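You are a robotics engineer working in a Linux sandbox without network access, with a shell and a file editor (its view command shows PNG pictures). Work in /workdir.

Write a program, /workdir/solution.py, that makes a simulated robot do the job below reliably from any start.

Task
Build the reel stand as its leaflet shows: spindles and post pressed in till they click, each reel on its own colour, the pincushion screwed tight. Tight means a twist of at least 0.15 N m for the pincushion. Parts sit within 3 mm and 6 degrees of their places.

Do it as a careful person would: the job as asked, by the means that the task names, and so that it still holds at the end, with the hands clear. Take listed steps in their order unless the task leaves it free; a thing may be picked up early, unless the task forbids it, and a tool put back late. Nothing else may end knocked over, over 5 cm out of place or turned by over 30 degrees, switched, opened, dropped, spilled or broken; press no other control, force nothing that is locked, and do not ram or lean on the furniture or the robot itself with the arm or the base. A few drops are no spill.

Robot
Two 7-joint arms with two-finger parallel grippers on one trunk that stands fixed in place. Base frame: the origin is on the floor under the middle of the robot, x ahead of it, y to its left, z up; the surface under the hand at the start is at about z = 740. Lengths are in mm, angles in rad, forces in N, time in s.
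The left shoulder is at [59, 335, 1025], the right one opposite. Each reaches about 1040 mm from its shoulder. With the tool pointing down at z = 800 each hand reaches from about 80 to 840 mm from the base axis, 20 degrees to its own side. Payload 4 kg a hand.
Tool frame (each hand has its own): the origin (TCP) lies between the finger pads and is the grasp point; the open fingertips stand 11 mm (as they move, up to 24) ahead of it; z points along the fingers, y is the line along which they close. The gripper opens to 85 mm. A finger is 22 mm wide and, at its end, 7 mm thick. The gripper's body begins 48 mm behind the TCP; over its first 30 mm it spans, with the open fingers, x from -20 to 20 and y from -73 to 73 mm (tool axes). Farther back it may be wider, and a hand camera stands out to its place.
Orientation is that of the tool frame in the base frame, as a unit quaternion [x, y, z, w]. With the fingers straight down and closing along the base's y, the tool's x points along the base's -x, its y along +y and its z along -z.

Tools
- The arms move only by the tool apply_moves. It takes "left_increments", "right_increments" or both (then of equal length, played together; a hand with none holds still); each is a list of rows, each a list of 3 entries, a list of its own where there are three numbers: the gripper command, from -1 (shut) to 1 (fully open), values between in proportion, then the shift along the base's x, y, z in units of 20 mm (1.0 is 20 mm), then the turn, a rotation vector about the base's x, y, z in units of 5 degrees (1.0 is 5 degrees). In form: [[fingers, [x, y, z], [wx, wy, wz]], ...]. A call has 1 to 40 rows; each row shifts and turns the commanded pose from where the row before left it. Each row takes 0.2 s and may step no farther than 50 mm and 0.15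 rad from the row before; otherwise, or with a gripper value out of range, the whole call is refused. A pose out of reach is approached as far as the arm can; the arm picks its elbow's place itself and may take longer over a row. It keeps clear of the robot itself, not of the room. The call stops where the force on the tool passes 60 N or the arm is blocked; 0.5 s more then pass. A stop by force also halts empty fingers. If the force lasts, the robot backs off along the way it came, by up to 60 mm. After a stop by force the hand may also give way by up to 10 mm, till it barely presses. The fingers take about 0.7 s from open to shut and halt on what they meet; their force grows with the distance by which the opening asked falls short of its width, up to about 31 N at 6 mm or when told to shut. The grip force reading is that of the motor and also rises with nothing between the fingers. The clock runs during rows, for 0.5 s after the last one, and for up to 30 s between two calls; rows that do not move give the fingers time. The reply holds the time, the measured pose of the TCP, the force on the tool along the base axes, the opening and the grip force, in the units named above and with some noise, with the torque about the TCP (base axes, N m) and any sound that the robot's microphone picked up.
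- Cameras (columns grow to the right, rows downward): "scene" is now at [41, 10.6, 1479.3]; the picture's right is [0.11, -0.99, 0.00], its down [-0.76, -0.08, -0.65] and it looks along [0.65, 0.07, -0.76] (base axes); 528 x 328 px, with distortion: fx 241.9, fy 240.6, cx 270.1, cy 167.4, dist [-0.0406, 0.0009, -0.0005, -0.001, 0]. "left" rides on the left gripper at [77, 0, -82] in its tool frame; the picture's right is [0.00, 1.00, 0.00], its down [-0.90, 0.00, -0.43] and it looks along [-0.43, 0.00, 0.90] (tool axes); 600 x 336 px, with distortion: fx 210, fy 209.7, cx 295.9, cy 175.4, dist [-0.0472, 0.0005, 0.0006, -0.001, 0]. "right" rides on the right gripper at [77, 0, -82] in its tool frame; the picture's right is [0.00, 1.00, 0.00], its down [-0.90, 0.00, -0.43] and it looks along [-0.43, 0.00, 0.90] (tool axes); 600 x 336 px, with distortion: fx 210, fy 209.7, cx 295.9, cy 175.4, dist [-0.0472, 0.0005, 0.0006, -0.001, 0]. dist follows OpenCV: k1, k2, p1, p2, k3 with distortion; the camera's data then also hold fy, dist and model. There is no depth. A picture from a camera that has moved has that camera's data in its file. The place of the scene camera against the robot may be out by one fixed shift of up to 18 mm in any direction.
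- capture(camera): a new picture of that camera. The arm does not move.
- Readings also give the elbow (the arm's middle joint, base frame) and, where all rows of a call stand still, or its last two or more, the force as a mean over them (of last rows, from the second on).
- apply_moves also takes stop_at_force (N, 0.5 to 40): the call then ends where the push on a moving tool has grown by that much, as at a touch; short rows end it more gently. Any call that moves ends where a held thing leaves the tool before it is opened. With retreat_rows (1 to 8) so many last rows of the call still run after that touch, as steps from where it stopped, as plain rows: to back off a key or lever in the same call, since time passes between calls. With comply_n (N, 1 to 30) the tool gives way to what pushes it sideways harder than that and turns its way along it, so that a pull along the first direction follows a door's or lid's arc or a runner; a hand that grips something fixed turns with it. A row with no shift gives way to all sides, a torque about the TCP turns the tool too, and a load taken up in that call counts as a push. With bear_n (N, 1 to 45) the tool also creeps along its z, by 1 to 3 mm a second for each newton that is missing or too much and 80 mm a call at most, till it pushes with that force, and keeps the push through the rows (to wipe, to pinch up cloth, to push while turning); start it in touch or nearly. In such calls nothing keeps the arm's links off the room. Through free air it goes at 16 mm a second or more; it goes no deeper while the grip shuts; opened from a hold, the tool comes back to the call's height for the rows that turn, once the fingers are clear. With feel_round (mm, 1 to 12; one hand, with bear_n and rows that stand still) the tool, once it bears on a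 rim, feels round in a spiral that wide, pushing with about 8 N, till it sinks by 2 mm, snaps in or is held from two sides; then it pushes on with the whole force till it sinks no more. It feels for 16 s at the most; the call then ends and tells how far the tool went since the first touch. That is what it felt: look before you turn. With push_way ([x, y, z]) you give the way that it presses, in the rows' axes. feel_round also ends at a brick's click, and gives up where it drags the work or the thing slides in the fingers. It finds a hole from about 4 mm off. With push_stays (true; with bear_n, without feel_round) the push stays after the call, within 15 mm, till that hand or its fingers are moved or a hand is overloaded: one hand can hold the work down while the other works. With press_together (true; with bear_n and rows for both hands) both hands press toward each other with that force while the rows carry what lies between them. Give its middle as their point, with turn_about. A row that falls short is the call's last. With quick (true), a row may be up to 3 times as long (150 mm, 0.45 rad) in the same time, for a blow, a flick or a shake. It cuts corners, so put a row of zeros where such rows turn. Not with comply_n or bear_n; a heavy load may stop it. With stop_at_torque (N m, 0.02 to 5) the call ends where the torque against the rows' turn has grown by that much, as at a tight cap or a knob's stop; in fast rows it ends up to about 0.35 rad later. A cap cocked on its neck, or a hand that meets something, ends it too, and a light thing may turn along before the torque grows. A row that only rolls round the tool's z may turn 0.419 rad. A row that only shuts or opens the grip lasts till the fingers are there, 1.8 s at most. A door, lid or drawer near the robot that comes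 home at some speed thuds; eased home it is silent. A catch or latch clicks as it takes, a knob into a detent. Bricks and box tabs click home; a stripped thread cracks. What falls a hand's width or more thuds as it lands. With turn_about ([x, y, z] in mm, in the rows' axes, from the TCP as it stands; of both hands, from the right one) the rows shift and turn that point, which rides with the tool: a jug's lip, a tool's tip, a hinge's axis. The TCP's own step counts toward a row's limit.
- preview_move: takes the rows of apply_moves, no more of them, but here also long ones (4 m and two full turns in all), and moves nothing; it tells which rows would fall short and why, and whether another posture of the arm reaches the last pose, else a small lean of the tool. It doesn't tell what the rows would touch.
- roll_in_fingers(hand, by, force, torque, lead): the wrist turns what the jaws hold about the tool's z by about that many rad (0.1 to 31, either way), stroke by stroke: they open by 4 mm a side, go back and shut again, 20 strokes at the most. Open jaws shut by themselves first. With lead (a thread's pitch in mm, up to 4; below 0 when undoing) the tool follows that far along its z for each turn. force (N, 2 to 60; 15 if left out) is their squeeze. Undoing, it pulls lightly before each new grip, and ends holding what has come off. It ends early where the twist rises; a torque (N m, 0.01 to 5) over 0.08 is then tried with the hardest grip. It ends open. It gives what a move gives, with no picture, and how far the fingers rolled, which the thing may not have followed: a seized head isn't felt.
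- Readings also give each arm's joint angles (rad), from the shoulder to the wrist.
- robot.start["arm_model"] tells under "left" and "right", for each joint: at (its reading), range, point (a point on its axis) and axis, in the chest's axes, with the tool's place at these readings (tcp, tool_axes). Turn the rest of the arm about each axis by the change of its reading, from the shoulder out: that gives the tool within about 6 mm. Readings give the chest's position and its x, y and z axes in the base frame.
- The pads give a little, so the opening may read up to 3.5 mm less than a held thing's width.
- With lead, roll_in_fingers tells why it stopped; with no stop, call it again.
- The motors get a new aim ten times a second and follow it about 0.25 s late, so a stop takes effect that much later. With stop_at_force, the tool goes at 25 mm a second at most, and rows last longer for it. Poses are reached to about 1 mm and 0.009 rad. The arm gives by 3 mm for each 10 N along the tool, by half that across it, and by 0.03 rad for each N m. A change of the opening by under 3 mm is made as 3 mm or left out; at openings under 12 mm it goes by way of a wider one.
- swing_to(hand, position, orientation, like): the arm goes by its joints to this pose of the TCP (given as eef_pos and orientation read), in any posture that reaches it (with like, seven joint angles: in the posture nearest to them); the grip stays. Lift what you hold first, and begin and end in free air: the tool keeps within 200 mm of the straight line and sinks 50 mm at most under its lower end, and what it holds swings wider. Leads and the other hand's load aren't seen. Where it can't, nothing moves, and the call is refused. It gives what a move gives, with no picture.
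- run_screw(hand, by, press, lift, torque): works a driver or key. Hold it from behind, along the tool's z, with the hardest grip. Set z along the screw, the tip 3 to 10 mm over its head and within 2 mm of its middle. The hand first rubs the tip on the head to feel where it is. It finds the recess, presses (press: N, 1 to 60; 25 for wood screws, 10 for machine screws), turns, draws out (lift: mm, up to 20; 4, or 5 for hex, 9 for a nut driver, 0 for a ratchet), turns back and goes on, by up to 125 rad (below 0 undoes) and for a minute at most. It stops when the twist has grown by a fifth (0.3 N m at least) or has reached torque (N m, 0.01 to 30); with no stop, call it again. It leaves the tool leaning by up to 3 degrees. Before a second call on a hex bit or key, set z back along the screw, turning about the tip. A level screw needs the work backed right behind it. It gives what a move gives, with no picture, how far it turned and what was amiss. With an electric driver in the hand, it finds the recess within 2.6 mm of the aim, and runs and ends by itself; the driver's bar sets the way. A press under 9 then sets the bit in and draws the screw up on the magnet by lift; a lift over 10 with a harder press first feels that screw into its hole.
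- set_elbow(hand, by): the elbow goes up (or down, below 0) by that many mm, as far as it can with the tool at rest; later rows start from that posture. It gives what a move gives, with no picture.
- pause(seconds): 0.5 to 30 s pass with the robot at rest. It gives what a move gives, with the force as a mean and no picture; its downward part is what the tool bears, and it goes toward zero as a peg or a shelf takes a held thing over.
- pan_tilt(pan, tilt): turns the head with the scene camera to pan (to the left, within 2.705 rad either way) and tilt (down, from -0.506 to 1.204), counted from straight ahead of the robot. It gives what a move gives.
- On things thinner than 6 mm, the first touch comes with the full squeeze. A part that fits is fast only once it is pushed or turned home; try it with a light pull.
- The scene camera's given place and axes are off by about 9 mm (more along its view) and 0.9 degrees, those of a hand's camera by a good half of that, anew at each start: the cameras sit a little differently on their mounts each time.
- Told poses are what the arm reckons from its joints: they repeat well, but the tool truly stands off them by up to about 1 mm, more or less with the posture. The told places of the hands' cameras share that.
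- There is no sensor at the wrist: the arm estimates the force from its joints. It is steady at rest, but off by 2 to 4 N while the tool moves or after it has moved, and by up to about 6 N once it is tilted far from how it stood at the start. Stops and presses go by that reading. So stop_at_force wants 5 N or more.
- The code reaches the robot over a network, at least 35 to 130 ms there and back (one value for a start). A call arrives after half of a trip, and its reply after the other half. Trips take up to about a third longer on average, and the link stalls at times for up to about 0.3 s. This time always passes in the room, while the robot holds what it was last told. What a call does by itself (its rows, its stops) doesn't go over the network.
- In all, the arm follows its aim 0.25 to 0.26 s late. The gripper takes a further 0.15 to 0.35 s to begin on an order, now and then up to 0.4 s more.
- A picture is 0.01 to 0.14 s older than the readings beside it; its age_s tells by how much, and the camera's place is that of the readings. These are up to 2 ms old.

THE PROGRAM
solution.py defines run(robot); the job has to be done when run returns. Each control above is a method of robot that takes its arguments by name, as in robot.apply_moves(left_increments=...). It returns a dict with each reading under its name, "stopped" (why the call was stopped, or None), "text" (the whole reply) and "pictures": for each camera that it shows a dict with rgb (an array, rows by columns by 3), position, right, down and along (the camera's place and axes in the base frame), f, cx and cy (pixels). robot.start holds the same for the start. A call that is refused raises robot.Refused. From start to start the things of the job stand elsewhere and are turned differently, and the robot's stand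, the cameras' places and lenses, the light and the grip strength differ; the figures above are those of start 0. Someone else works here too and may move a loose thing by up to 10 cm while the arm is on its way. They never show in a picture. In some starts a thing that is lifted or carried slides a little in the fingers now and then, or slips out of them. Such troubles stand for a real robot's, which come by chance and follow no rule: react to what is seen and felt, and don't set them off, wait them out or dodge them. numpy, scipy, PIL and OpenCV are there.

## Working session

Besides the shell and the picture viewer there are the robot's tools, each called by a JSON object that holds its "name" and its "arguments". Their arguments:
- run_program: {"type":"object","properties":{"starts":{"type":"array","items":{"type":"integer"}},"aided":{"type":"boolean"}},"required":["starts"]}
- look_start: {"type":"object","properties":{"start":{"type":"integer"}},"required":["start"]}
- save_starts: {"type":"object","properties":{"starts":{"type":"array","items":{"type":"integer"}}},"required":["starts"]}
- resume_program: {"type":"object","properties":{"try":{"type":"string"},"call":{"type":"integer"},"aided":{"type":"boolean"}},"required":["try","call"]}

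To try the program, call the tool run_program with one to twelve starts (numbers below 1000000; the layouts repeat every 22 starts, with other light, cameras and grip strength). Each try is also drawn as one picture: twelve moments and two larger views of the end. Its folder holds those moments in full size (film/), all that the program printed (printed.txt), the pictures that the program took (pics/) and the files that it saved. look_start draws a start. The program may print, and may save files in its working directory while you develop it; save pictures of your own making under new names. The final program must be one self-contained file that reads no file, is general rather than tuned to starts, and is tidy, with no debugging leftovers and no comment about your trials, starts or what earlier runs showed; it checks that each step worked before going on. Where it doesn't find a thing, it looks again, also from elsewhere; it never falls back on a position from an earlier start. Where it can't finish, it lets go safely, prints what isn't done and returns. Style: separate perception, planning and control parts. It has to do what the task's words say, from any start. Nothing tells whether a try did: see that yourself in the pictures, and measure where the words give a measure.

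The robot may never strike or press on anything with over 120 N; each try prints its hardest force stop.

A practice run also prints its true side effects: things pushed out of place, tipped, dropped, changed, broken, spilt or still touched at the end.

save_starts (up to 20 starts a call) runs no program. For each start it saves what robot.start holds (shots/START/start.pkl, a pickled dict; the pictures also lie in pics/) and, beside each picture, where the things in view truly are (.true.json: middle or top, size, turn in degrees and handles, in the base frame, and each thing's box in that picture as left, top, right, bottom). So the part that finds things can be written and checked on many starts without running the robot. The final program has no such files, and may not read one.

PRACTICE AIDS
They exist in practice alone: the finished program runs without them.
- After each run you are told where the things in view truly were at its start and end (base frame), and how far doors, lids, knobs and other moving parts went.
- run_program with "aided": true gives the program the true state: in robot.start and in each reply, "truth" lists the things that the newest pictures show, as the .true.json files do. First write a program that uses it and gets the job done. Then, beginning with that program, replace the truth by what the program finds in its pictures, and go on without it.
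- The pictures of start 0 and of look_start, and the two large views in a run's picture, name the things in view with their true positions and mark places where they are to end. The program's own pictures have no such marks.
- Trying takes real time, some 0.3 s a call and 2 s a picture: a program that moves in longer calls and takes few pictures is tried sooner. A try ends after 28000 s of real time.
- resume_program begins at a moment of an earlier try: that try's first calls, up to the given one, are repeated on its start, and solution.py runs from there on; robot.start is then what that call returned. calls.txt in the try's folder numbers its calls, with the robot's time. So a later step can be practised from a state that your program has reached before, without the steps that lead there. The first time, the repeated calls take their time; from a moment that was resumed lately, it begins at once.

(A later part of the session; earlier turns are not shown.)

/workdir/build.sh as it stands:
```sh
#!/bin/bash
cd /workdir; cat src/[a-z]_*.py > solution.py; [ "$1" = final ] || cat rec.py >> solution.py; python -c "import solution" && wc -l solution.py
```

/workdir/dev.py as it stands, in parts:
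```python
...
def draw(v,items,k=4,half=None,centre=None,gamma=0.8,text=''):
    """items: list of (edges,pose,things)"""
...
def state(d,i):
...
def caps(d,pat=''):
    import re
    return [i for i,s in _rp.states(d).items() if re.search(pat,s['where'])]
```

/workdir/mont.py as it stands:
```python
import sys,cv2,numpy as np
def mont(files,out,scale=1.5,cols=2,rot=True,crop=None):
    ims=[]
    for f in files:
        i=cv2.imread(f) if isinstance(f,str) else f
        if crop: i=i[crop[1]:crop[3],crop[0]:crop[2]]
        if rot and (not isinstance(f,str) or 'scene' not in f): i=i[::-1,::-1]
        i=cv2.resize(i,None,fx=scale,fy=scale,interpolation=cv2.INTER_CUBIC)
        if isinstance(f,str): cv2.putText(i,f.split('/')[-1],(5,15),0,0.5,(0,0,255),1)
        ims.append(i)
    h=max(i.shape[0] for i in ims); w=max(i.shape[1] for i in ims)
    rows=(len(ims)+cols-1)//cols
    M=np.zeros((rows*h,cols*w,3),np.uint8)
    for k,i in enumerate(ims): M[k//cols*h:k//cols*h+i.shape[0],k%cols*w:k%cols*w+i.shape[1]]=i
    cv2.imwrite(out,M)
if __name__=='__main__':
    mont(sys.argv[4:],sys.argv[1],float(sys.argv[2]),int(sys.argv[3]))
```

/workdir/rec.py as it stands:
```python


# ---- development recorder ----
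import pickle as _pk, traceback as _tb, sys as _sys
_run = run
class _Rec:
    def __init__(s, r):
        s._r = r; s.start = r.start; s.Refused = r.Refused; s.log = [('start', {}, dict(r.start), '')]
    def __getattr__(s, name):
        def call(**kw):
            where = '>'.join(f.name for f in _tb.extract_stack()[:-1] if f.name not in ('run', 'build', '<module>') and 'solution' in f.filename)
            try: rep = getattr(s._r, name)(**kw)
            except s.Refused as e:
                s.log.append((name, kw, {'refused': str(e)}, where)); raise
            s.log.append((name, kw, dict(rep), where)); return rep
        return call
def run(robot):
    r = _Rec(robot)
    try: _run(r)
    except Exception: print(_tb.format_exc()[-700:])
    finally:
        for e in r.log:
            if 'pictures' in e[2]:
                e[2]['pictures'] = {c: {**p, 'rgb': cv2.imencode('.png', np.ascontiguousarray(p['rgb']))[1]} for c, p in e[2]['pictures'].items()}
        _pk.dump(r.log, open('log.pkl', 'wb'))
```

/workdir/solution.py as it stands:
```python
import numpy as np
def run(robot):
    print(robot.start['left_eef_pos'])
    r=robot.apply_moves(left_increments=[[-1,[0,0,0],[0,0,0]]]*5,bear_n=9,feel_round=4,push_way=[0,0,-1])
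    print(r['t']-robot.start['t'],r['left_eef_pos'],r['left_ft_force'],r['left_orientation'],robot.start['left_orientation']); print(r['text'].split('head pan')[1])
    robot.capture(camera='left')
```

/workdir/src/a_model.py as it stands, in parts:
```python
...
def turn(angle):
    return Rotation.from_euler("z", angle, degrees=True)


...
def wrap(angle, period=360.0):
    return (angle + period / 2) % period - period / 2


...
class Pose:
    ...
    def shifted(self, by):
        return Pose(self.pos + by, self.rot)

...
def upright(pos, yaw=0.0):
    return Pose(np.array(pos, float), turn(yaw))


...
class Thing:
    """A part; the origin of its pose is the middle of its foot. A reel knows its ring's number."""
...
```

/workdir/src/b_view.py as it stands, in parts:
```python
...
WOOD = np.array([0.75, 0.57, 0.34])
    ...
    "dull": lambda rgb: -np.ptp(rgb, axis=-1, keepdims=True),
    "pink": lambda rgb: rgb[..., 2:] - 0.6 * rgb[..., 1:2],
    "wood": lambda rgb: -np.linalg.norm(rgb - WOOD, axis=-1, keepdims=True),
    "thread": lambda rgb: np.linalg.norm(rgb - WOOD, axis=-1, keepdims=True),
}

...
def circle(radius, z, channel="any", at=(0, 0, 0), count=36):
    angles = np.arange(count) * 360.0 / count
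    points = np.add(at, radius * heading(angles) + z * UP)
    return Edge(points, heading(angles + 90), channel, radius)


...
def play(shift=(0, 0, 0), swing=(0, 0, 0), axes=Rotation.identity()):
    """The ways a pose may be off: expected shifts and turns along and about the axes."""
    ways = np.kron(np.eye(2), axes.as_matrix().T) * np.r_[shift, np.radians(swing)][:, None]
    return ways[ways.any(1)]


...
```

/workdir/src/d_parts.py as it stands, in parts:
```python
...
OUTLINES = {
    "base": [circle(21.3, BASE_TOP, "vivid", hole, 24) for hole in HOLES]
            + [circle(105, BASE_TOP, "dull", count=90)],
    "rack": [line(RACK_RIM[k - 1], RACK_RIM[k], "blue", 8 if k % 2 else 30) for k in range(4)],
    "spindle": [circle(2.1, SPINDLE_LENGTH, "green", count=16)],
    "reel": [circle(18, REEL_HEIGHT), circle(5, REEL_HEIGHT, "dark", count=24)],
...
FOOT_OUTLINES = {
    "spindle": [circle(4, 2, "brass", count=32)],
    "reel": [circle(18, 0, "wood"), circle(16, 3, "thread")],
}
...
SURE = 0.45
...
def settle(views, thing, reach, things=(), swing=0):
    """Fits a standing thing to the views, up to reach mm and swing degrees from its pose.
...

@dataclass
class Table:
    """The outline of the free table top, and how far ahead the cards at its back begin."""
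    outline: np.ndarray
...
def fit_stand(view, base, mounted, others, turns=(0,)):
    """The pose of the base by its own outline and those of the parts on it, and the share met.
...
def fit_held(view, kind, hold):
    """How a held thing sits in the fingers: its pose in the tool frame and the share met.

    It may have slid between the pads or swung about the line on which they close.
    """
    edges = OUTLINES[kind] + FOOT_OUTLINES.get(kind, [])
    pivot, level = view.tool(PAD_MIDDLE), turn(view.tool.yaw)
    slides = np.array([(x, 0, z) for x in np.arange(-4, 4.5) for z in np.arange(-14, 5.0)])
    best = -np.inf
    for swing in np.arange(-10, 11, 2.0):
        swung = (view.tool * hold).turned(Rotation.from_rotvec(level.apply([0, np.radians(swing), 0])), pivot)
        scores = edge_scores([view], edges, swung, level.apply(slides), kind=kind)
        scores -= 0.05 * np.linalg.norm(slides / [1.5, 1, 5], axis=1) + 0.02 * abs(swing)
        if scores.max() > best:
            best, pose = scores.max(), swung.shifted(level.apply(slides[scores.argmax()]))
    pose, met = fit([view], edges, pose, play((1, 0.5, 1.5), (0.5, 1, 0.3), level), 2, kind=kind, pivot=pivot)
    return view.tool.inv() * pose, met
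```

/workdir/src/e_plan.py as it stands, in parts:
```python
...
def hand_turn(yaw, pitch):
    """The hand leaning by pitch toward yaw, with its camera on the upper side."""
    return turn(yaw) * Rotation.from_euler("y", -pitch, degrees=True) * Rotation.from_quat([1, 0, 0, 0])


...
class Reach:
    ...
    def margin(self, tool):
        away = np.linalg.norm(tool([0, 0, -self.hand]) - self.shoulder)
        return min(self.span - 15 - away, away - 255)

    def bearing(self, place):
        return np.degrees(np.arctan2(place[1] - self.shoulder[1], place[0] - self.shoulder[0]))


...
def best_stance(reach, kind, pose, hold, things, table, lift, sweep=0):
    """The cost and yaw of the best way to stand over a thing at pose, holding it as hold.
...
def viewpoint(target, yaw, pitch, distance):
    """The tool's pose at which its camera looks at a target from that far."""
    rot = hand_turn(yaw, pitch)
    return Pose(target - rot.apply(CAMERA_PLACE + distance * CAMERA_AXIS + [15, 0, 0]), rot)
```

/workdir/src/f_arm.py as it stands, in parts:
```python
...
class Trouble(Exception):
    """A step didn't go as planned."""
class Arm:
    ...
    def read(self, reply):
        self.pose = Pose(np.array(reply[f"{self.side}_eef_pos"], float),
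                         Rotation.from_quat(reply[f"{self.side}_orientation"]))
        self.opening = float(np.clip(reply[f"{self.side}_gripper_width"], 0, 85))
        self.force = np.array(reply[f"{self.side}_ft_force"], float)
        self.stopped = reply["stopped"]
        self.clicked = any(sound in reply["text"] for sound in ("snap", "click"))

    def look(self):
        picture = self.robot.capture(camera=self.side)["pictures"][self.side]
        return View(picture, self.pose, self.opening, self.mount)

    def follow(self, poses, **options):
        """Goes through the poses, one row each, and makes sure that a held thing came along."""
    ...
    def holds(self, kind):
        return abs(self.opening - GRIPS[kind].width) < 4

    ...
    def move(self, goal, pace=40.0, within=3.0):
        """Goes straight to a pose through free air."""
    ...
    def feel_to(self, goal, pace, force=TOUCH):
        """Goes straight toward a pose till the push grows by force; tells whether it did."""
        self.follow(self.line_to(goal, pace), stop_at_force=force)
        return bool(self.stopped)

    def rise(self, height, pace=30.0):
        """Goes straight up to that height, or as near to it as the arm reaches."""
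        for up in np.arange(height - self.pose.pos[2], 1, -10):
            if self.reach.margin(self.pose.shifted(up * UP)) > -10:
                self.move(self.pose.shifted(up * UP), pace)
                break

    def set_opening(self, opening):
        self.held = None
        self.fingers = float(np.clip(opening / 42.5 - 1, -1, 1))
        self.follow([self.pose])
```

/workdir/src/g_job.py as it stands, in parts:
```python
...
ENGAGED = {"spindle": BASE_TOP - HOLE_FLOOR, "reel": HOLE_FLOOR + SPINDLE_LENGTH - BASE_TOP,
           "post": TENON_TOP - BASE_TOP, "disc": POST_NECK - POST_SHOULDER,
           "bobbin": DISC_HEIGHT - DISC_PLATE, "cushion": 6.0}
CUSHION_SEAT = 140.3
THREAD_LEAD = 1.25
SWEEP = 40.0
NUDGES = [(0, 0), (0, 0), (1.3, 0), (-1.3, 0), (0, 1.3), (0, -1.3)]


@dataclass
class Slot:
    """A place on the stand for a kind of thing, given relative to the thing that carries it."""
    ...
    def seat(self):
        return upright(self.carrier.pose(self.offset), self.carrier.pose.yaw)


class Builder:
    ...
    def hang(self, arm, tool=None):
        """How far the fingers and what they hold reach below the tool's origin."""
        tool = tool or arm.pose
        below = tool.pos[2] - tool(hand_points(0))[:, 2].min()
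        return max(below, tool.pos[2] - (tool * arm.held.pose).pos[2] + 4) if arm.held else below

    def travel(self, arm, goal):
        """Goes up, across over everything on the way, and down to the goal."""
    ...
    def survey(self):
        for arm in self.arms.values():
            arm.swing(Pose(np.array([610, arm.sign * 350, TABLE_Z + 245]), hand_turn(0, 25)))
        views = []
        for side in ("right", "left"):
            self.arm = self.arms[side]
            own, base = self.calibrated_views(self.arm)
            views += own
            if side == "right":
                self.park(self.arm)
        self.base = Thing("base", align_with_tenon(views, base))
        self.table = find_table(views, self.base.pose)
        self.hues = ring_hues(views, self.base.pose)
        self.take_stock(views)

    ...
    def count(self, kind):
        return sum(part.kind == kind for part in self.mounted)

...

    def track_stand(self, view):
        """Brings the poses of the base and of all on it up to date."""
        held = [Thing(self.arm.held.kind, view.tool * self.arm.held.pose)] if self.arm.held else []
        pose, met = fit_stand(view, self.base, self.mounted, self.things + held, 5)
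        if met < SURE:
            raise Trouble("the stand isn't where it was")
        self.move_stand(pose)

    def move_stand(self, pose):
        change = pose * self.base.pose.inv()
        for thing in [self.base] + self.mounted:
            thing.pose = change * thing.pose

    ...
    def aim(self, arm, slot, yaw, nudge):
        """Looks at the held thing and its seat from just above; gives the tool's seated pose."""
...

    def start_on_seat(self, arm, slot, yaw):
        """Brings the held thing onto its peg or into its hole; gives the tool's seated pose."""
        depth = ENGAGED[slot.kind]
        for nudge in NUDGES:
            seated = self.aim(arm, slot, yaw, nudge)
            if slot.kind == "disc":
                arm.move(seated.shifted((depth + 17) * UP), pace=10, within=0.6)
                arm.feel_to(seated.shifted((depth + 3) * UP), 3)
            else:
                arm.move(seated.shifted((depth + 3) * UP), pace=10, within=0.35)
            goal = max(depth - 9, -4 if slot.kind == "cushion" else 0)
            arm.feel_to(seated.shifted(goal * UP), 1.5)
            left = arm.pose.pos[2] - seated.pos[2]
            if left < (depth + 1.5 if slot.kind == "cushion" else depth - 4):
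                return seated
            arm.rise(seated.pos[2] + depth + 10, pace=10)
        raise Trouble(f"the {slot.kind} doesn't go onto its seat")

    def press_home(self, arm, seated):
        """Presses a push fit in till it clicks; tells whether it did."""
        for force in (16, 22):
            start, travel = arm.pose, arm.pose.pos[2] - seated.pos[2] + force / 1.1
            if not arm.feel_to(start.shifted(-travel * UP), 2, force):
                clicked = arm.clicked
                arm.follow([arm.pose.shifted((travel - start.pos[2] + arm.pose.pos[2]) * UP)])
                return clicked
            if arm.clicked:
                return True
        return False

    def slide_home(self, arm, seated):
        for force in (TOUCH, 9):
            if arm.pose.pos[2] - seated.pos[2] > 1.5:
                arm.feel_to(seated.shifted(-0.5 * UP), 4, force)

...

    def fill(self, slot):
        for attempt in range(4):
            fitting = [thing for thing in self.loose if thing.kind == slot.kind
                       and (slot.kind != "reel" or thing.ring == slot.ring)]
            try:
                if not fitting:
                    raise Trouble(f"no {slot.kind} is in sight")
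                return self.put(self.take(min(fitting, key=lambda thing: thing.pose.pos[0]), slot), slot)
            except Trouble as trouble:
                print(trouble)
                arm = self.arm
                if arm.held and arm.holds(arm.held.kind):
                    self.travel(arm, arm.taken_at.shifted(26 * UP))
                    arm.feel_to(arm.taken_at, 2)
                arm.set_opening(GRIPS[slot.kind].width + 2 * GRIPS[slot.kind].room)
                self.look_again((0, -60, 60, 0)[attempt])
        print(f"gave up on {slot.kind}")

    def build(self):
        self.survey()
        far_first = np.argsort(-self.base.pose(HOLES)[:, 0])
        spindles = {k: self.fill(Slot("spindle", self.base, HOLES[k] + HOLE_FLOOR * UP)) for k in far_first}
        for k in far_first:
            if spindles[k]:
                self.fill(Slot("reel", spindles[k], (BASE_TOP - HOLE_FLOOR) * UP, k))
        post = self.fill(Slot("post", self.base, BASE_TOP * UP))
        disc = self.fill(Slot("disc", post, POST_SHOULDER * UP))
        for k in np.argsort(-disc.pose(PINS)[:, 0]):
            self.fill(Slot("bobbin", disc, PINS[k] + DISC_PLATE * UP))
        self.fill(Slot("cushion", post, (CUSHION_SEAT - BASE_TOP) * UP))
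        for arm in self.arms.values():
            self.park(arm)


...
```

View /workdir/v/a.png

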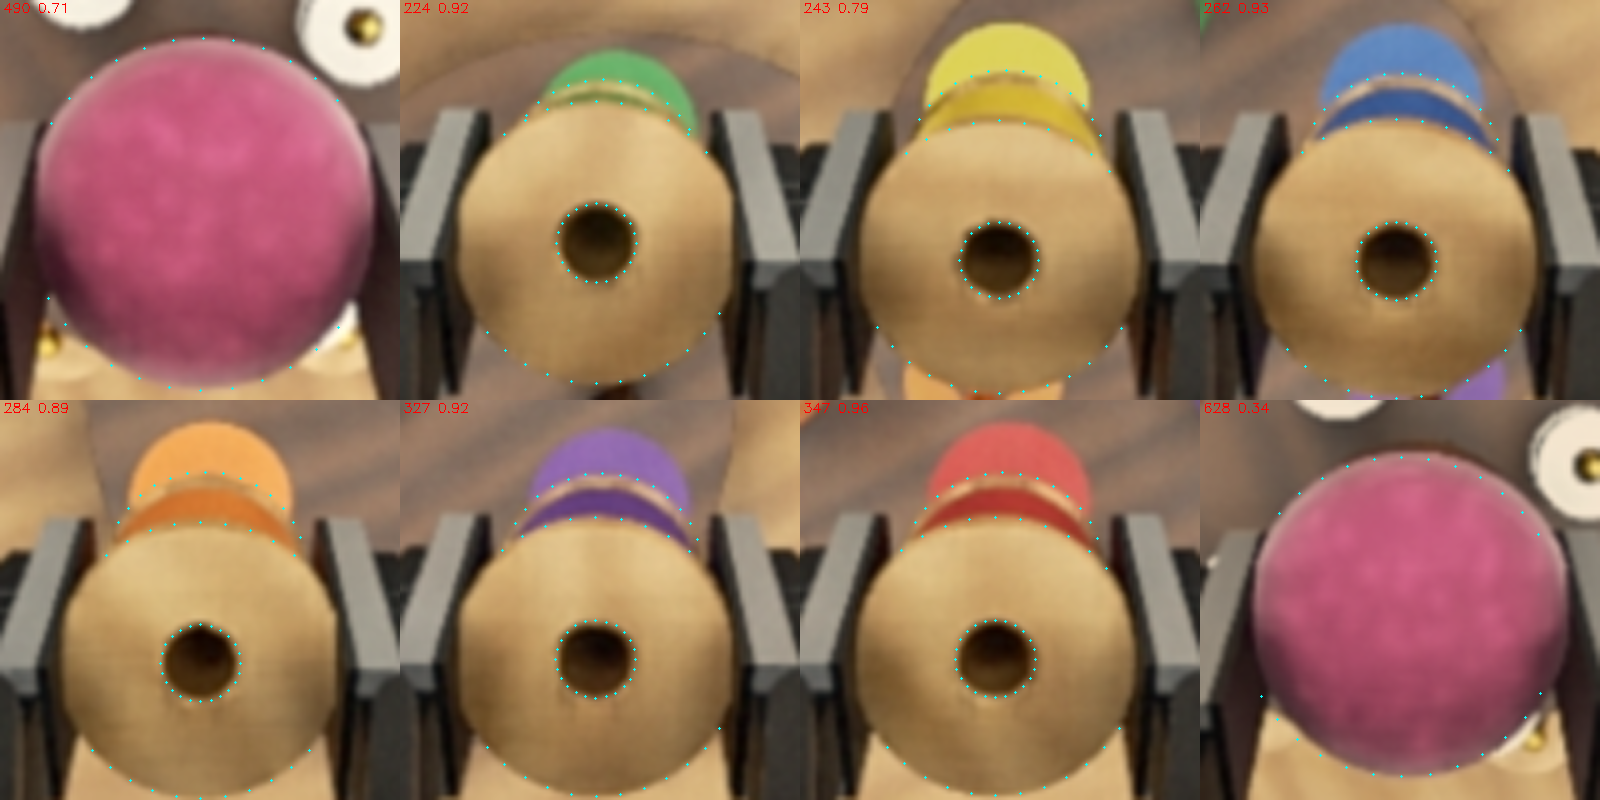

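```bash
cd /workdir && cat > ed.py <<'EOF'
def sub(f,a,b):
    f='/workdir/src/'+f; s=open(f).read(); assert s.count(a)==1,(f,a,s.count(a)); open(f,'w').write(s.replace(a,b))
def between(f,a,b,new):
    f='/workdir/src/'+f; s=open(f).read(); i=s.index(a); j=s.index(b,i+1) if b else len(s); open(f,'w').write(s[:i]+new+s[j:])
EOF
python - <<'EOF'
from ed import *
sub('b_view.py','''rgb[..., 2:] - 0.6 * rgb[..., 1:2],''','''np.minimum(rgb[..., :1] + rgb[..., 2:] - 2 * rgb[..., 1:2], 0.25),''')
sub('b_view.py','''    "thread": lambda rgb: np.linalg.norm(rgb - WOOD, axis=-1, keepdims=True),
''','')
sub('d_parts.py',''', circle(16, 3, "thread")''','')
EOF
cat > t11.py <<'EOF'
from dev import *
ims=[]
for d in ['013_start%d'%k for k in range(4)]:
  prev=None
  for i in caps(d,'aim'):
    s=state(d,i); key=len(s.mounted)
    if key==prev or s.held.kind not in('bobbin','cushion'): continue
    prev=key
    hold,met=fit_held(s.v,s.held.kind,s.held.pose)
    held=Thing(s.held.kind,s.v.tool*hold)
    Y=turn(s.v.tool.yaw).inv()
    txt=f"{i} {met:.2f} {Y.apply(held.pose.pos-(s.v.tool*s.held.pose).pos).round(1)}"
    if d[-1]!='3' or held.kind=='cushion':
        ims.append(draw(s.v,[(OUTLINES[t.kind]+FOOT_OUTLINES.get(t.kind,[]),t.pose,[held]) for t in [held]],k=5 if held.kind=='bobbin' else 3,half=30 if held.kind=='bobbin' else 50,text=txt))
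for d in ['013_start0','013_start2','013_start3']:
  for i in caps(d,'confirm')[-2:]:
    s=state(d,i); t=[t for t in s.loose if t.kind=='cushion'][0]
    pose,met=settle([s.v],t,9,s.things); print(pose.pos,round(met,2))
mont(ims,'v/a.png',1,5,rot=False)
EOF
time python t11.py
```

```text
[ 742.  -343.6  740. ] 1.0
[ 741.4 -344.1  740. ] 1.0
[ 723.4 -357.6  740. ] 1.0
[ 723.1 -357.6  740. ] 0.83
[ 794.1 -333.1  740. ] 1.0
[ 793.4 -333.3  740. ] 1.0
real	0m2.364s
user	0m2.409s
sys	0m0.152s
```

View /workdir/v/a.png

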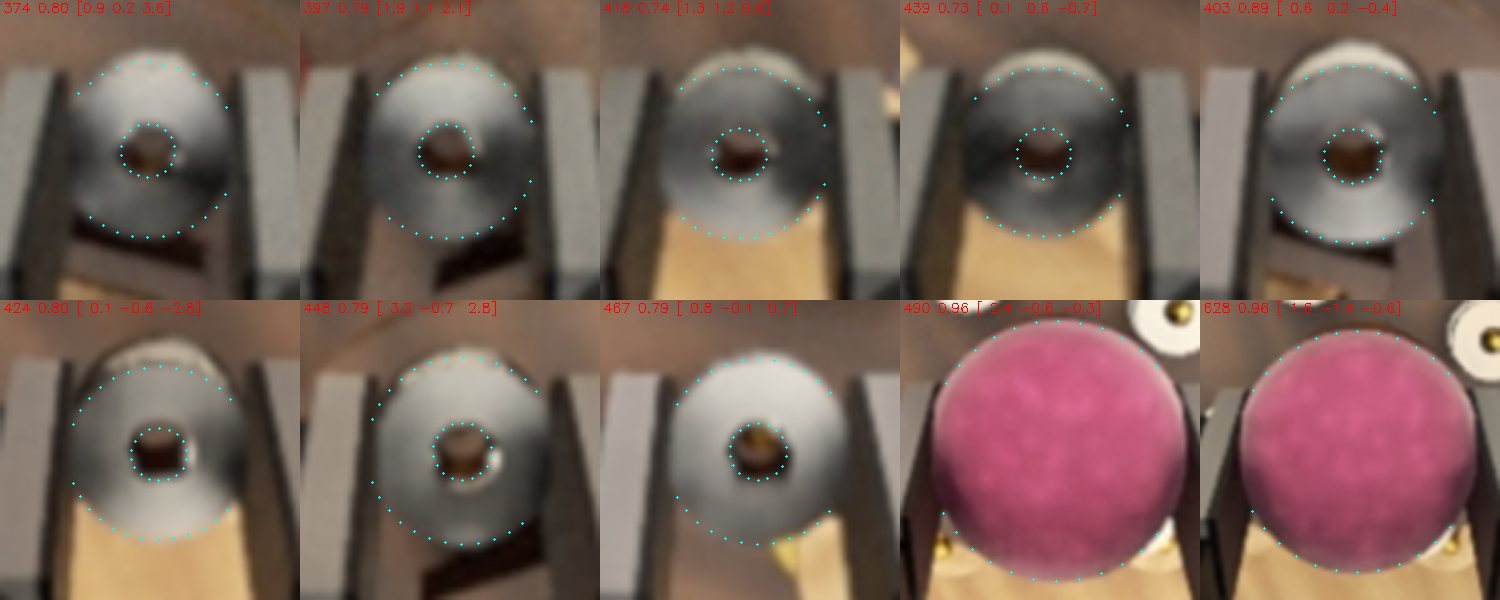

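```bash
cd /workdir && python - <<'EOF'
from ed import *
sub('d_parts.py','''    "reel": [circle(18, 0, "wood")],
''','''    "reel": [circle(18, 0, "wood")],
    "bobbin": [circle(10.5, 0, "light")],
''')
sub('d_parts.py','''np.arange(-14, 5.0)''','''np.arange(-14, 3.0)''')
sub('d_parts.py','''play((1, 0.5, 1.5), (0.5, 1, 0.3), level)''','''play((0.7, 0.5, 0.7), (0.5, 1, 0.3), level)''')
sub('f_arm.py','''    def rise(self''','''    def feel_round(self):
        """Feels round on a rim till the held thing sinks in; tells whether it did."""
        self.follow([self.pose] * 5, bear_n=9, feel_round=4, push_way=[0, 0, -1])
        return "it sank" in (self.stopped or "")

    def rise(self''')
between('g_job.py','CUSHION_SEAT','\n\n@dataclass','''CUSHION_SEAT = 140.3
THREAD_LEAD = 1.25
TWIST = 24.0
SWEEP = 1.5 * TWIST
NUDGES = [(0, 0), (0, 0), (-3, 0), (3, 0)]
''')
between('g_job.py','    def track_stand','    def move_stand','''    def track_stand(self, view, turns=(0,)):
        """Brings the poses of the base and of all on it up to date."""
        held = [Thing(self.arm.held.kind, view.tool * self.arm.held.pose)] if self.arm.held else []
        pose, met = fit_stand(view, self.base, self.mounted, self.loose + held, turns)
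        if met < SURE:
            raise Trouble("the stand isn't where it was")
        self.move_stand(pose)

''')
between('g_job.py','    def start_on_seat','    def press_home','''    def start_on_seat(self, arm, slot, yaw):
        """Brings the held thing onto its peg or into its hole; gives the tool's seated pose."""
        depth = ENGAGED[slot.kind]
        inside = depth + 2.5 if slot.kind == "cushion" else depth - 6
        for nudge in NUDGES:
            seated = self.aim(arm, slot, yaw, nudge)
            arm.move(seated.shifted((depth + (18 if slot.kind == "disc" else 5)) * UP), pace=10, within=1.2)
            touched = arm.feel_to(seated.shifted((depth - 9) * UP), 1.5)
            entered = arm.feel_round() if touched else slot.kind != "cushion"
            if entered and arm.pose.pos[2] - seated.pos[2] < inside:
                return seated.shifted((arm.pose.pos - seated.pos) * [touched, touched, 0])
            arm.rise(seated.pos[2] + depth + 10, pace=10)
        raise Trouble(f"the {slot.kind} doesn't go onto its seat")

''')
between('g_job.py','    def slide_home','    def fill','''    def press_on_top(self, arm, part):
        """Presses a push fit home with shut fingers; tells whether it clicked."""
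        yaw = arm.reach.bearing(part.top)
        tools = [Pose(part.top, hand_turn(yaw, pitch)).shifted(hand_turn(yaw, pitch).apply([lead, 0, -24]))
                 for pitch, lead in ((0, 0), (5, 4), (10, 7), (15, 8), (20, 8), (25, 8))]
        tool = next((tool for tool in tools if arm.reach.margin(tool.shifted(20 * UP)) > 0), tools[-1])
        arm.set_opening(0)
        self.travel(arm, tool.shifted(12 * UP))
        clicked = False
        for force in (28, 45):
            if not clicked:
                arm.feel_to(tool.shifted(-force * UP), 2, force)
                clicked = arm.clicked
        arm.rise(part.top[2] + self.hang(arm) + 35, pace=15)
        arm.set_opening(60)
        return clicked

    @staticmethod
    def slide_home(arm, seated):
        if arm.pose.pos[2] - seated.pos[2] > 1.5:
            if arm.feel_to(seated.shifted(-0.5 * UP), 4) and arm.pose.pos[2] - seated.pos[2] > 3:
                arm.feel_round()

    def screw_home(self, arm, yaw):
        """Turns the cushion down its thread, stroke by stroke; tells whether it came tight.

        The base's friction on the table holds about twice the twist that is asked, so the cushion
        is tight once the base turns along. Each stroke is split, with a look after each part.
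        """
        part = arm.held
        start, turned, stalls = (arm.pose * part.pose).pos, 0.0, 0

        def tool(angle, push):
            sunk = min(turned / 360 * THREAD_LEAD, ENGAGED["cushion"])
            return upright(start - (sunk + push) * UP, yaw - angle) * part.pose.inv()

        while turned < 8 * 360:
            for angle in np.arange(3) * TWIST:
                hand, base = arm.pose.yaw, self.base.pose.yaw
                arm.follow([tool(angle + step, 3) for step in np.linspace(0, TWIST, 6)[1:]],
                           stop_at_torque=0.6)
                turned += wrap(hand - arm.pose.yaw)
                stalls = stalls + 1 if arm.stopped else 0
                self.track_stand(arm.look(), -np.arange(0, TWIST + 1, 4))
                if wrap(base - self.base.pose.yaw) > 4 or stalls == 3:
                    print("screwed", round(turned), round(wrap(base - self.base.pose.yaw), 1), stalls)
                    return turned > 2.5 * 360
                if arm.stopped:
                    break
            arm.set_opening(GRIPS[part.kind].width + 9)
            arm.follow([tool(angle, 0) for angle in np.linspace(wrap(yaw - arm.pose.yaw), 0, 13)[1:]])
            arm.move(tool(0, 0), within=1.2)
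            arm.set_opening(0)
            if not arm.holds(part.kind):
                raise Trouble("the cushion has come off the post")
            arm.held = part
        return False

    def sits(self, arm, part):
        """Looks whether a part is where it was left, and measures it."""
        for yaw in (None, -25, 25):
            if yaw is not None:
                self.travel(arm, viewpoint(part.top, arm.reach.bearing(part.top) + yaw, 25, 170))
            view = arm.look()
            self.track_stand(view)
            pose, met = settle([view], part, 3, self.things)
            if met > SURE and np.linalg.norm(pose.pos - part.pose.pos) < 2.5:
                part.pose = pose
                return True
            print("doubt", part.kind, np.round(pose.pos - part.pose.pos, 1), round(met, 2))
        return False

    def put(self, arm, slot):
        part = arm.held
        sweep = SWEEP if part.kind == "cushion" else 0
        _, yaw = best_stance(arm.reach, part.kind, slot.seat, part.pose, self.things, self.table, 60, sweep)
        seated = self.start_on_seat(arm, slot, yaw + sweep)
        home = True
        if part.kind in PUSH_FITS:
            home = arm.clicked or self.press_home(arm, seated)
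        elif part.kind == "cushion":
            home = self.screw_home(arm, yaw + sweep)
        else:
            self.slide_home(arm, seated)
        arm.set_opening(GRIPS[part.kind].width + 2 * GRIPS[part.kind].room)
        part.pose = upright(slot.seat.pos, (seated * part.pose).yaw)
        self.mounted.append(part)
        arm.rise(part.top[2] + self.hang(arm) + 35, pace=15)
        if not self.sits(arm, part):
            self.mounted.remove(part)
            raise Trouble(f"the {part.kind} isn't on its seat")
        if not home and part.kind in PUSH_FITS:
            print("pressing on top of the", part.kind)
            home = self.press_on_top(arm, part)
        if not home:
            print(f"the {part.kind} isn't home")
        return part

''')
sub('g_job.py','CUSHION_SEAT = 140.3','PUSH_FITS = ("spindle", "post")\nCUSHION_SEAT = 140.3')
sub('g_job.py','''                print(trouble)
''','''                print(len(self.robot.log), trouble)
''')
between('g_job.py','        disc = self.fill','        for arm in self.arms.values():\n            self.park','''        disc = post and self.fill(Slot("disc", post, POST_SHOULDER * UP))
        if disc:
            for k in np.argsort(-disc.pose(PINS)[:, 0]):
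                self.fill(Slot("bobbin", disc, PINS[k] + DISC_PLATE * UP))
            self.fill(Slot("cushion", post, (CUSHION_SEAT - BASE_TOP) * UP))
''')
EOF
./build.sh
```

```text
1497 solution.py
```

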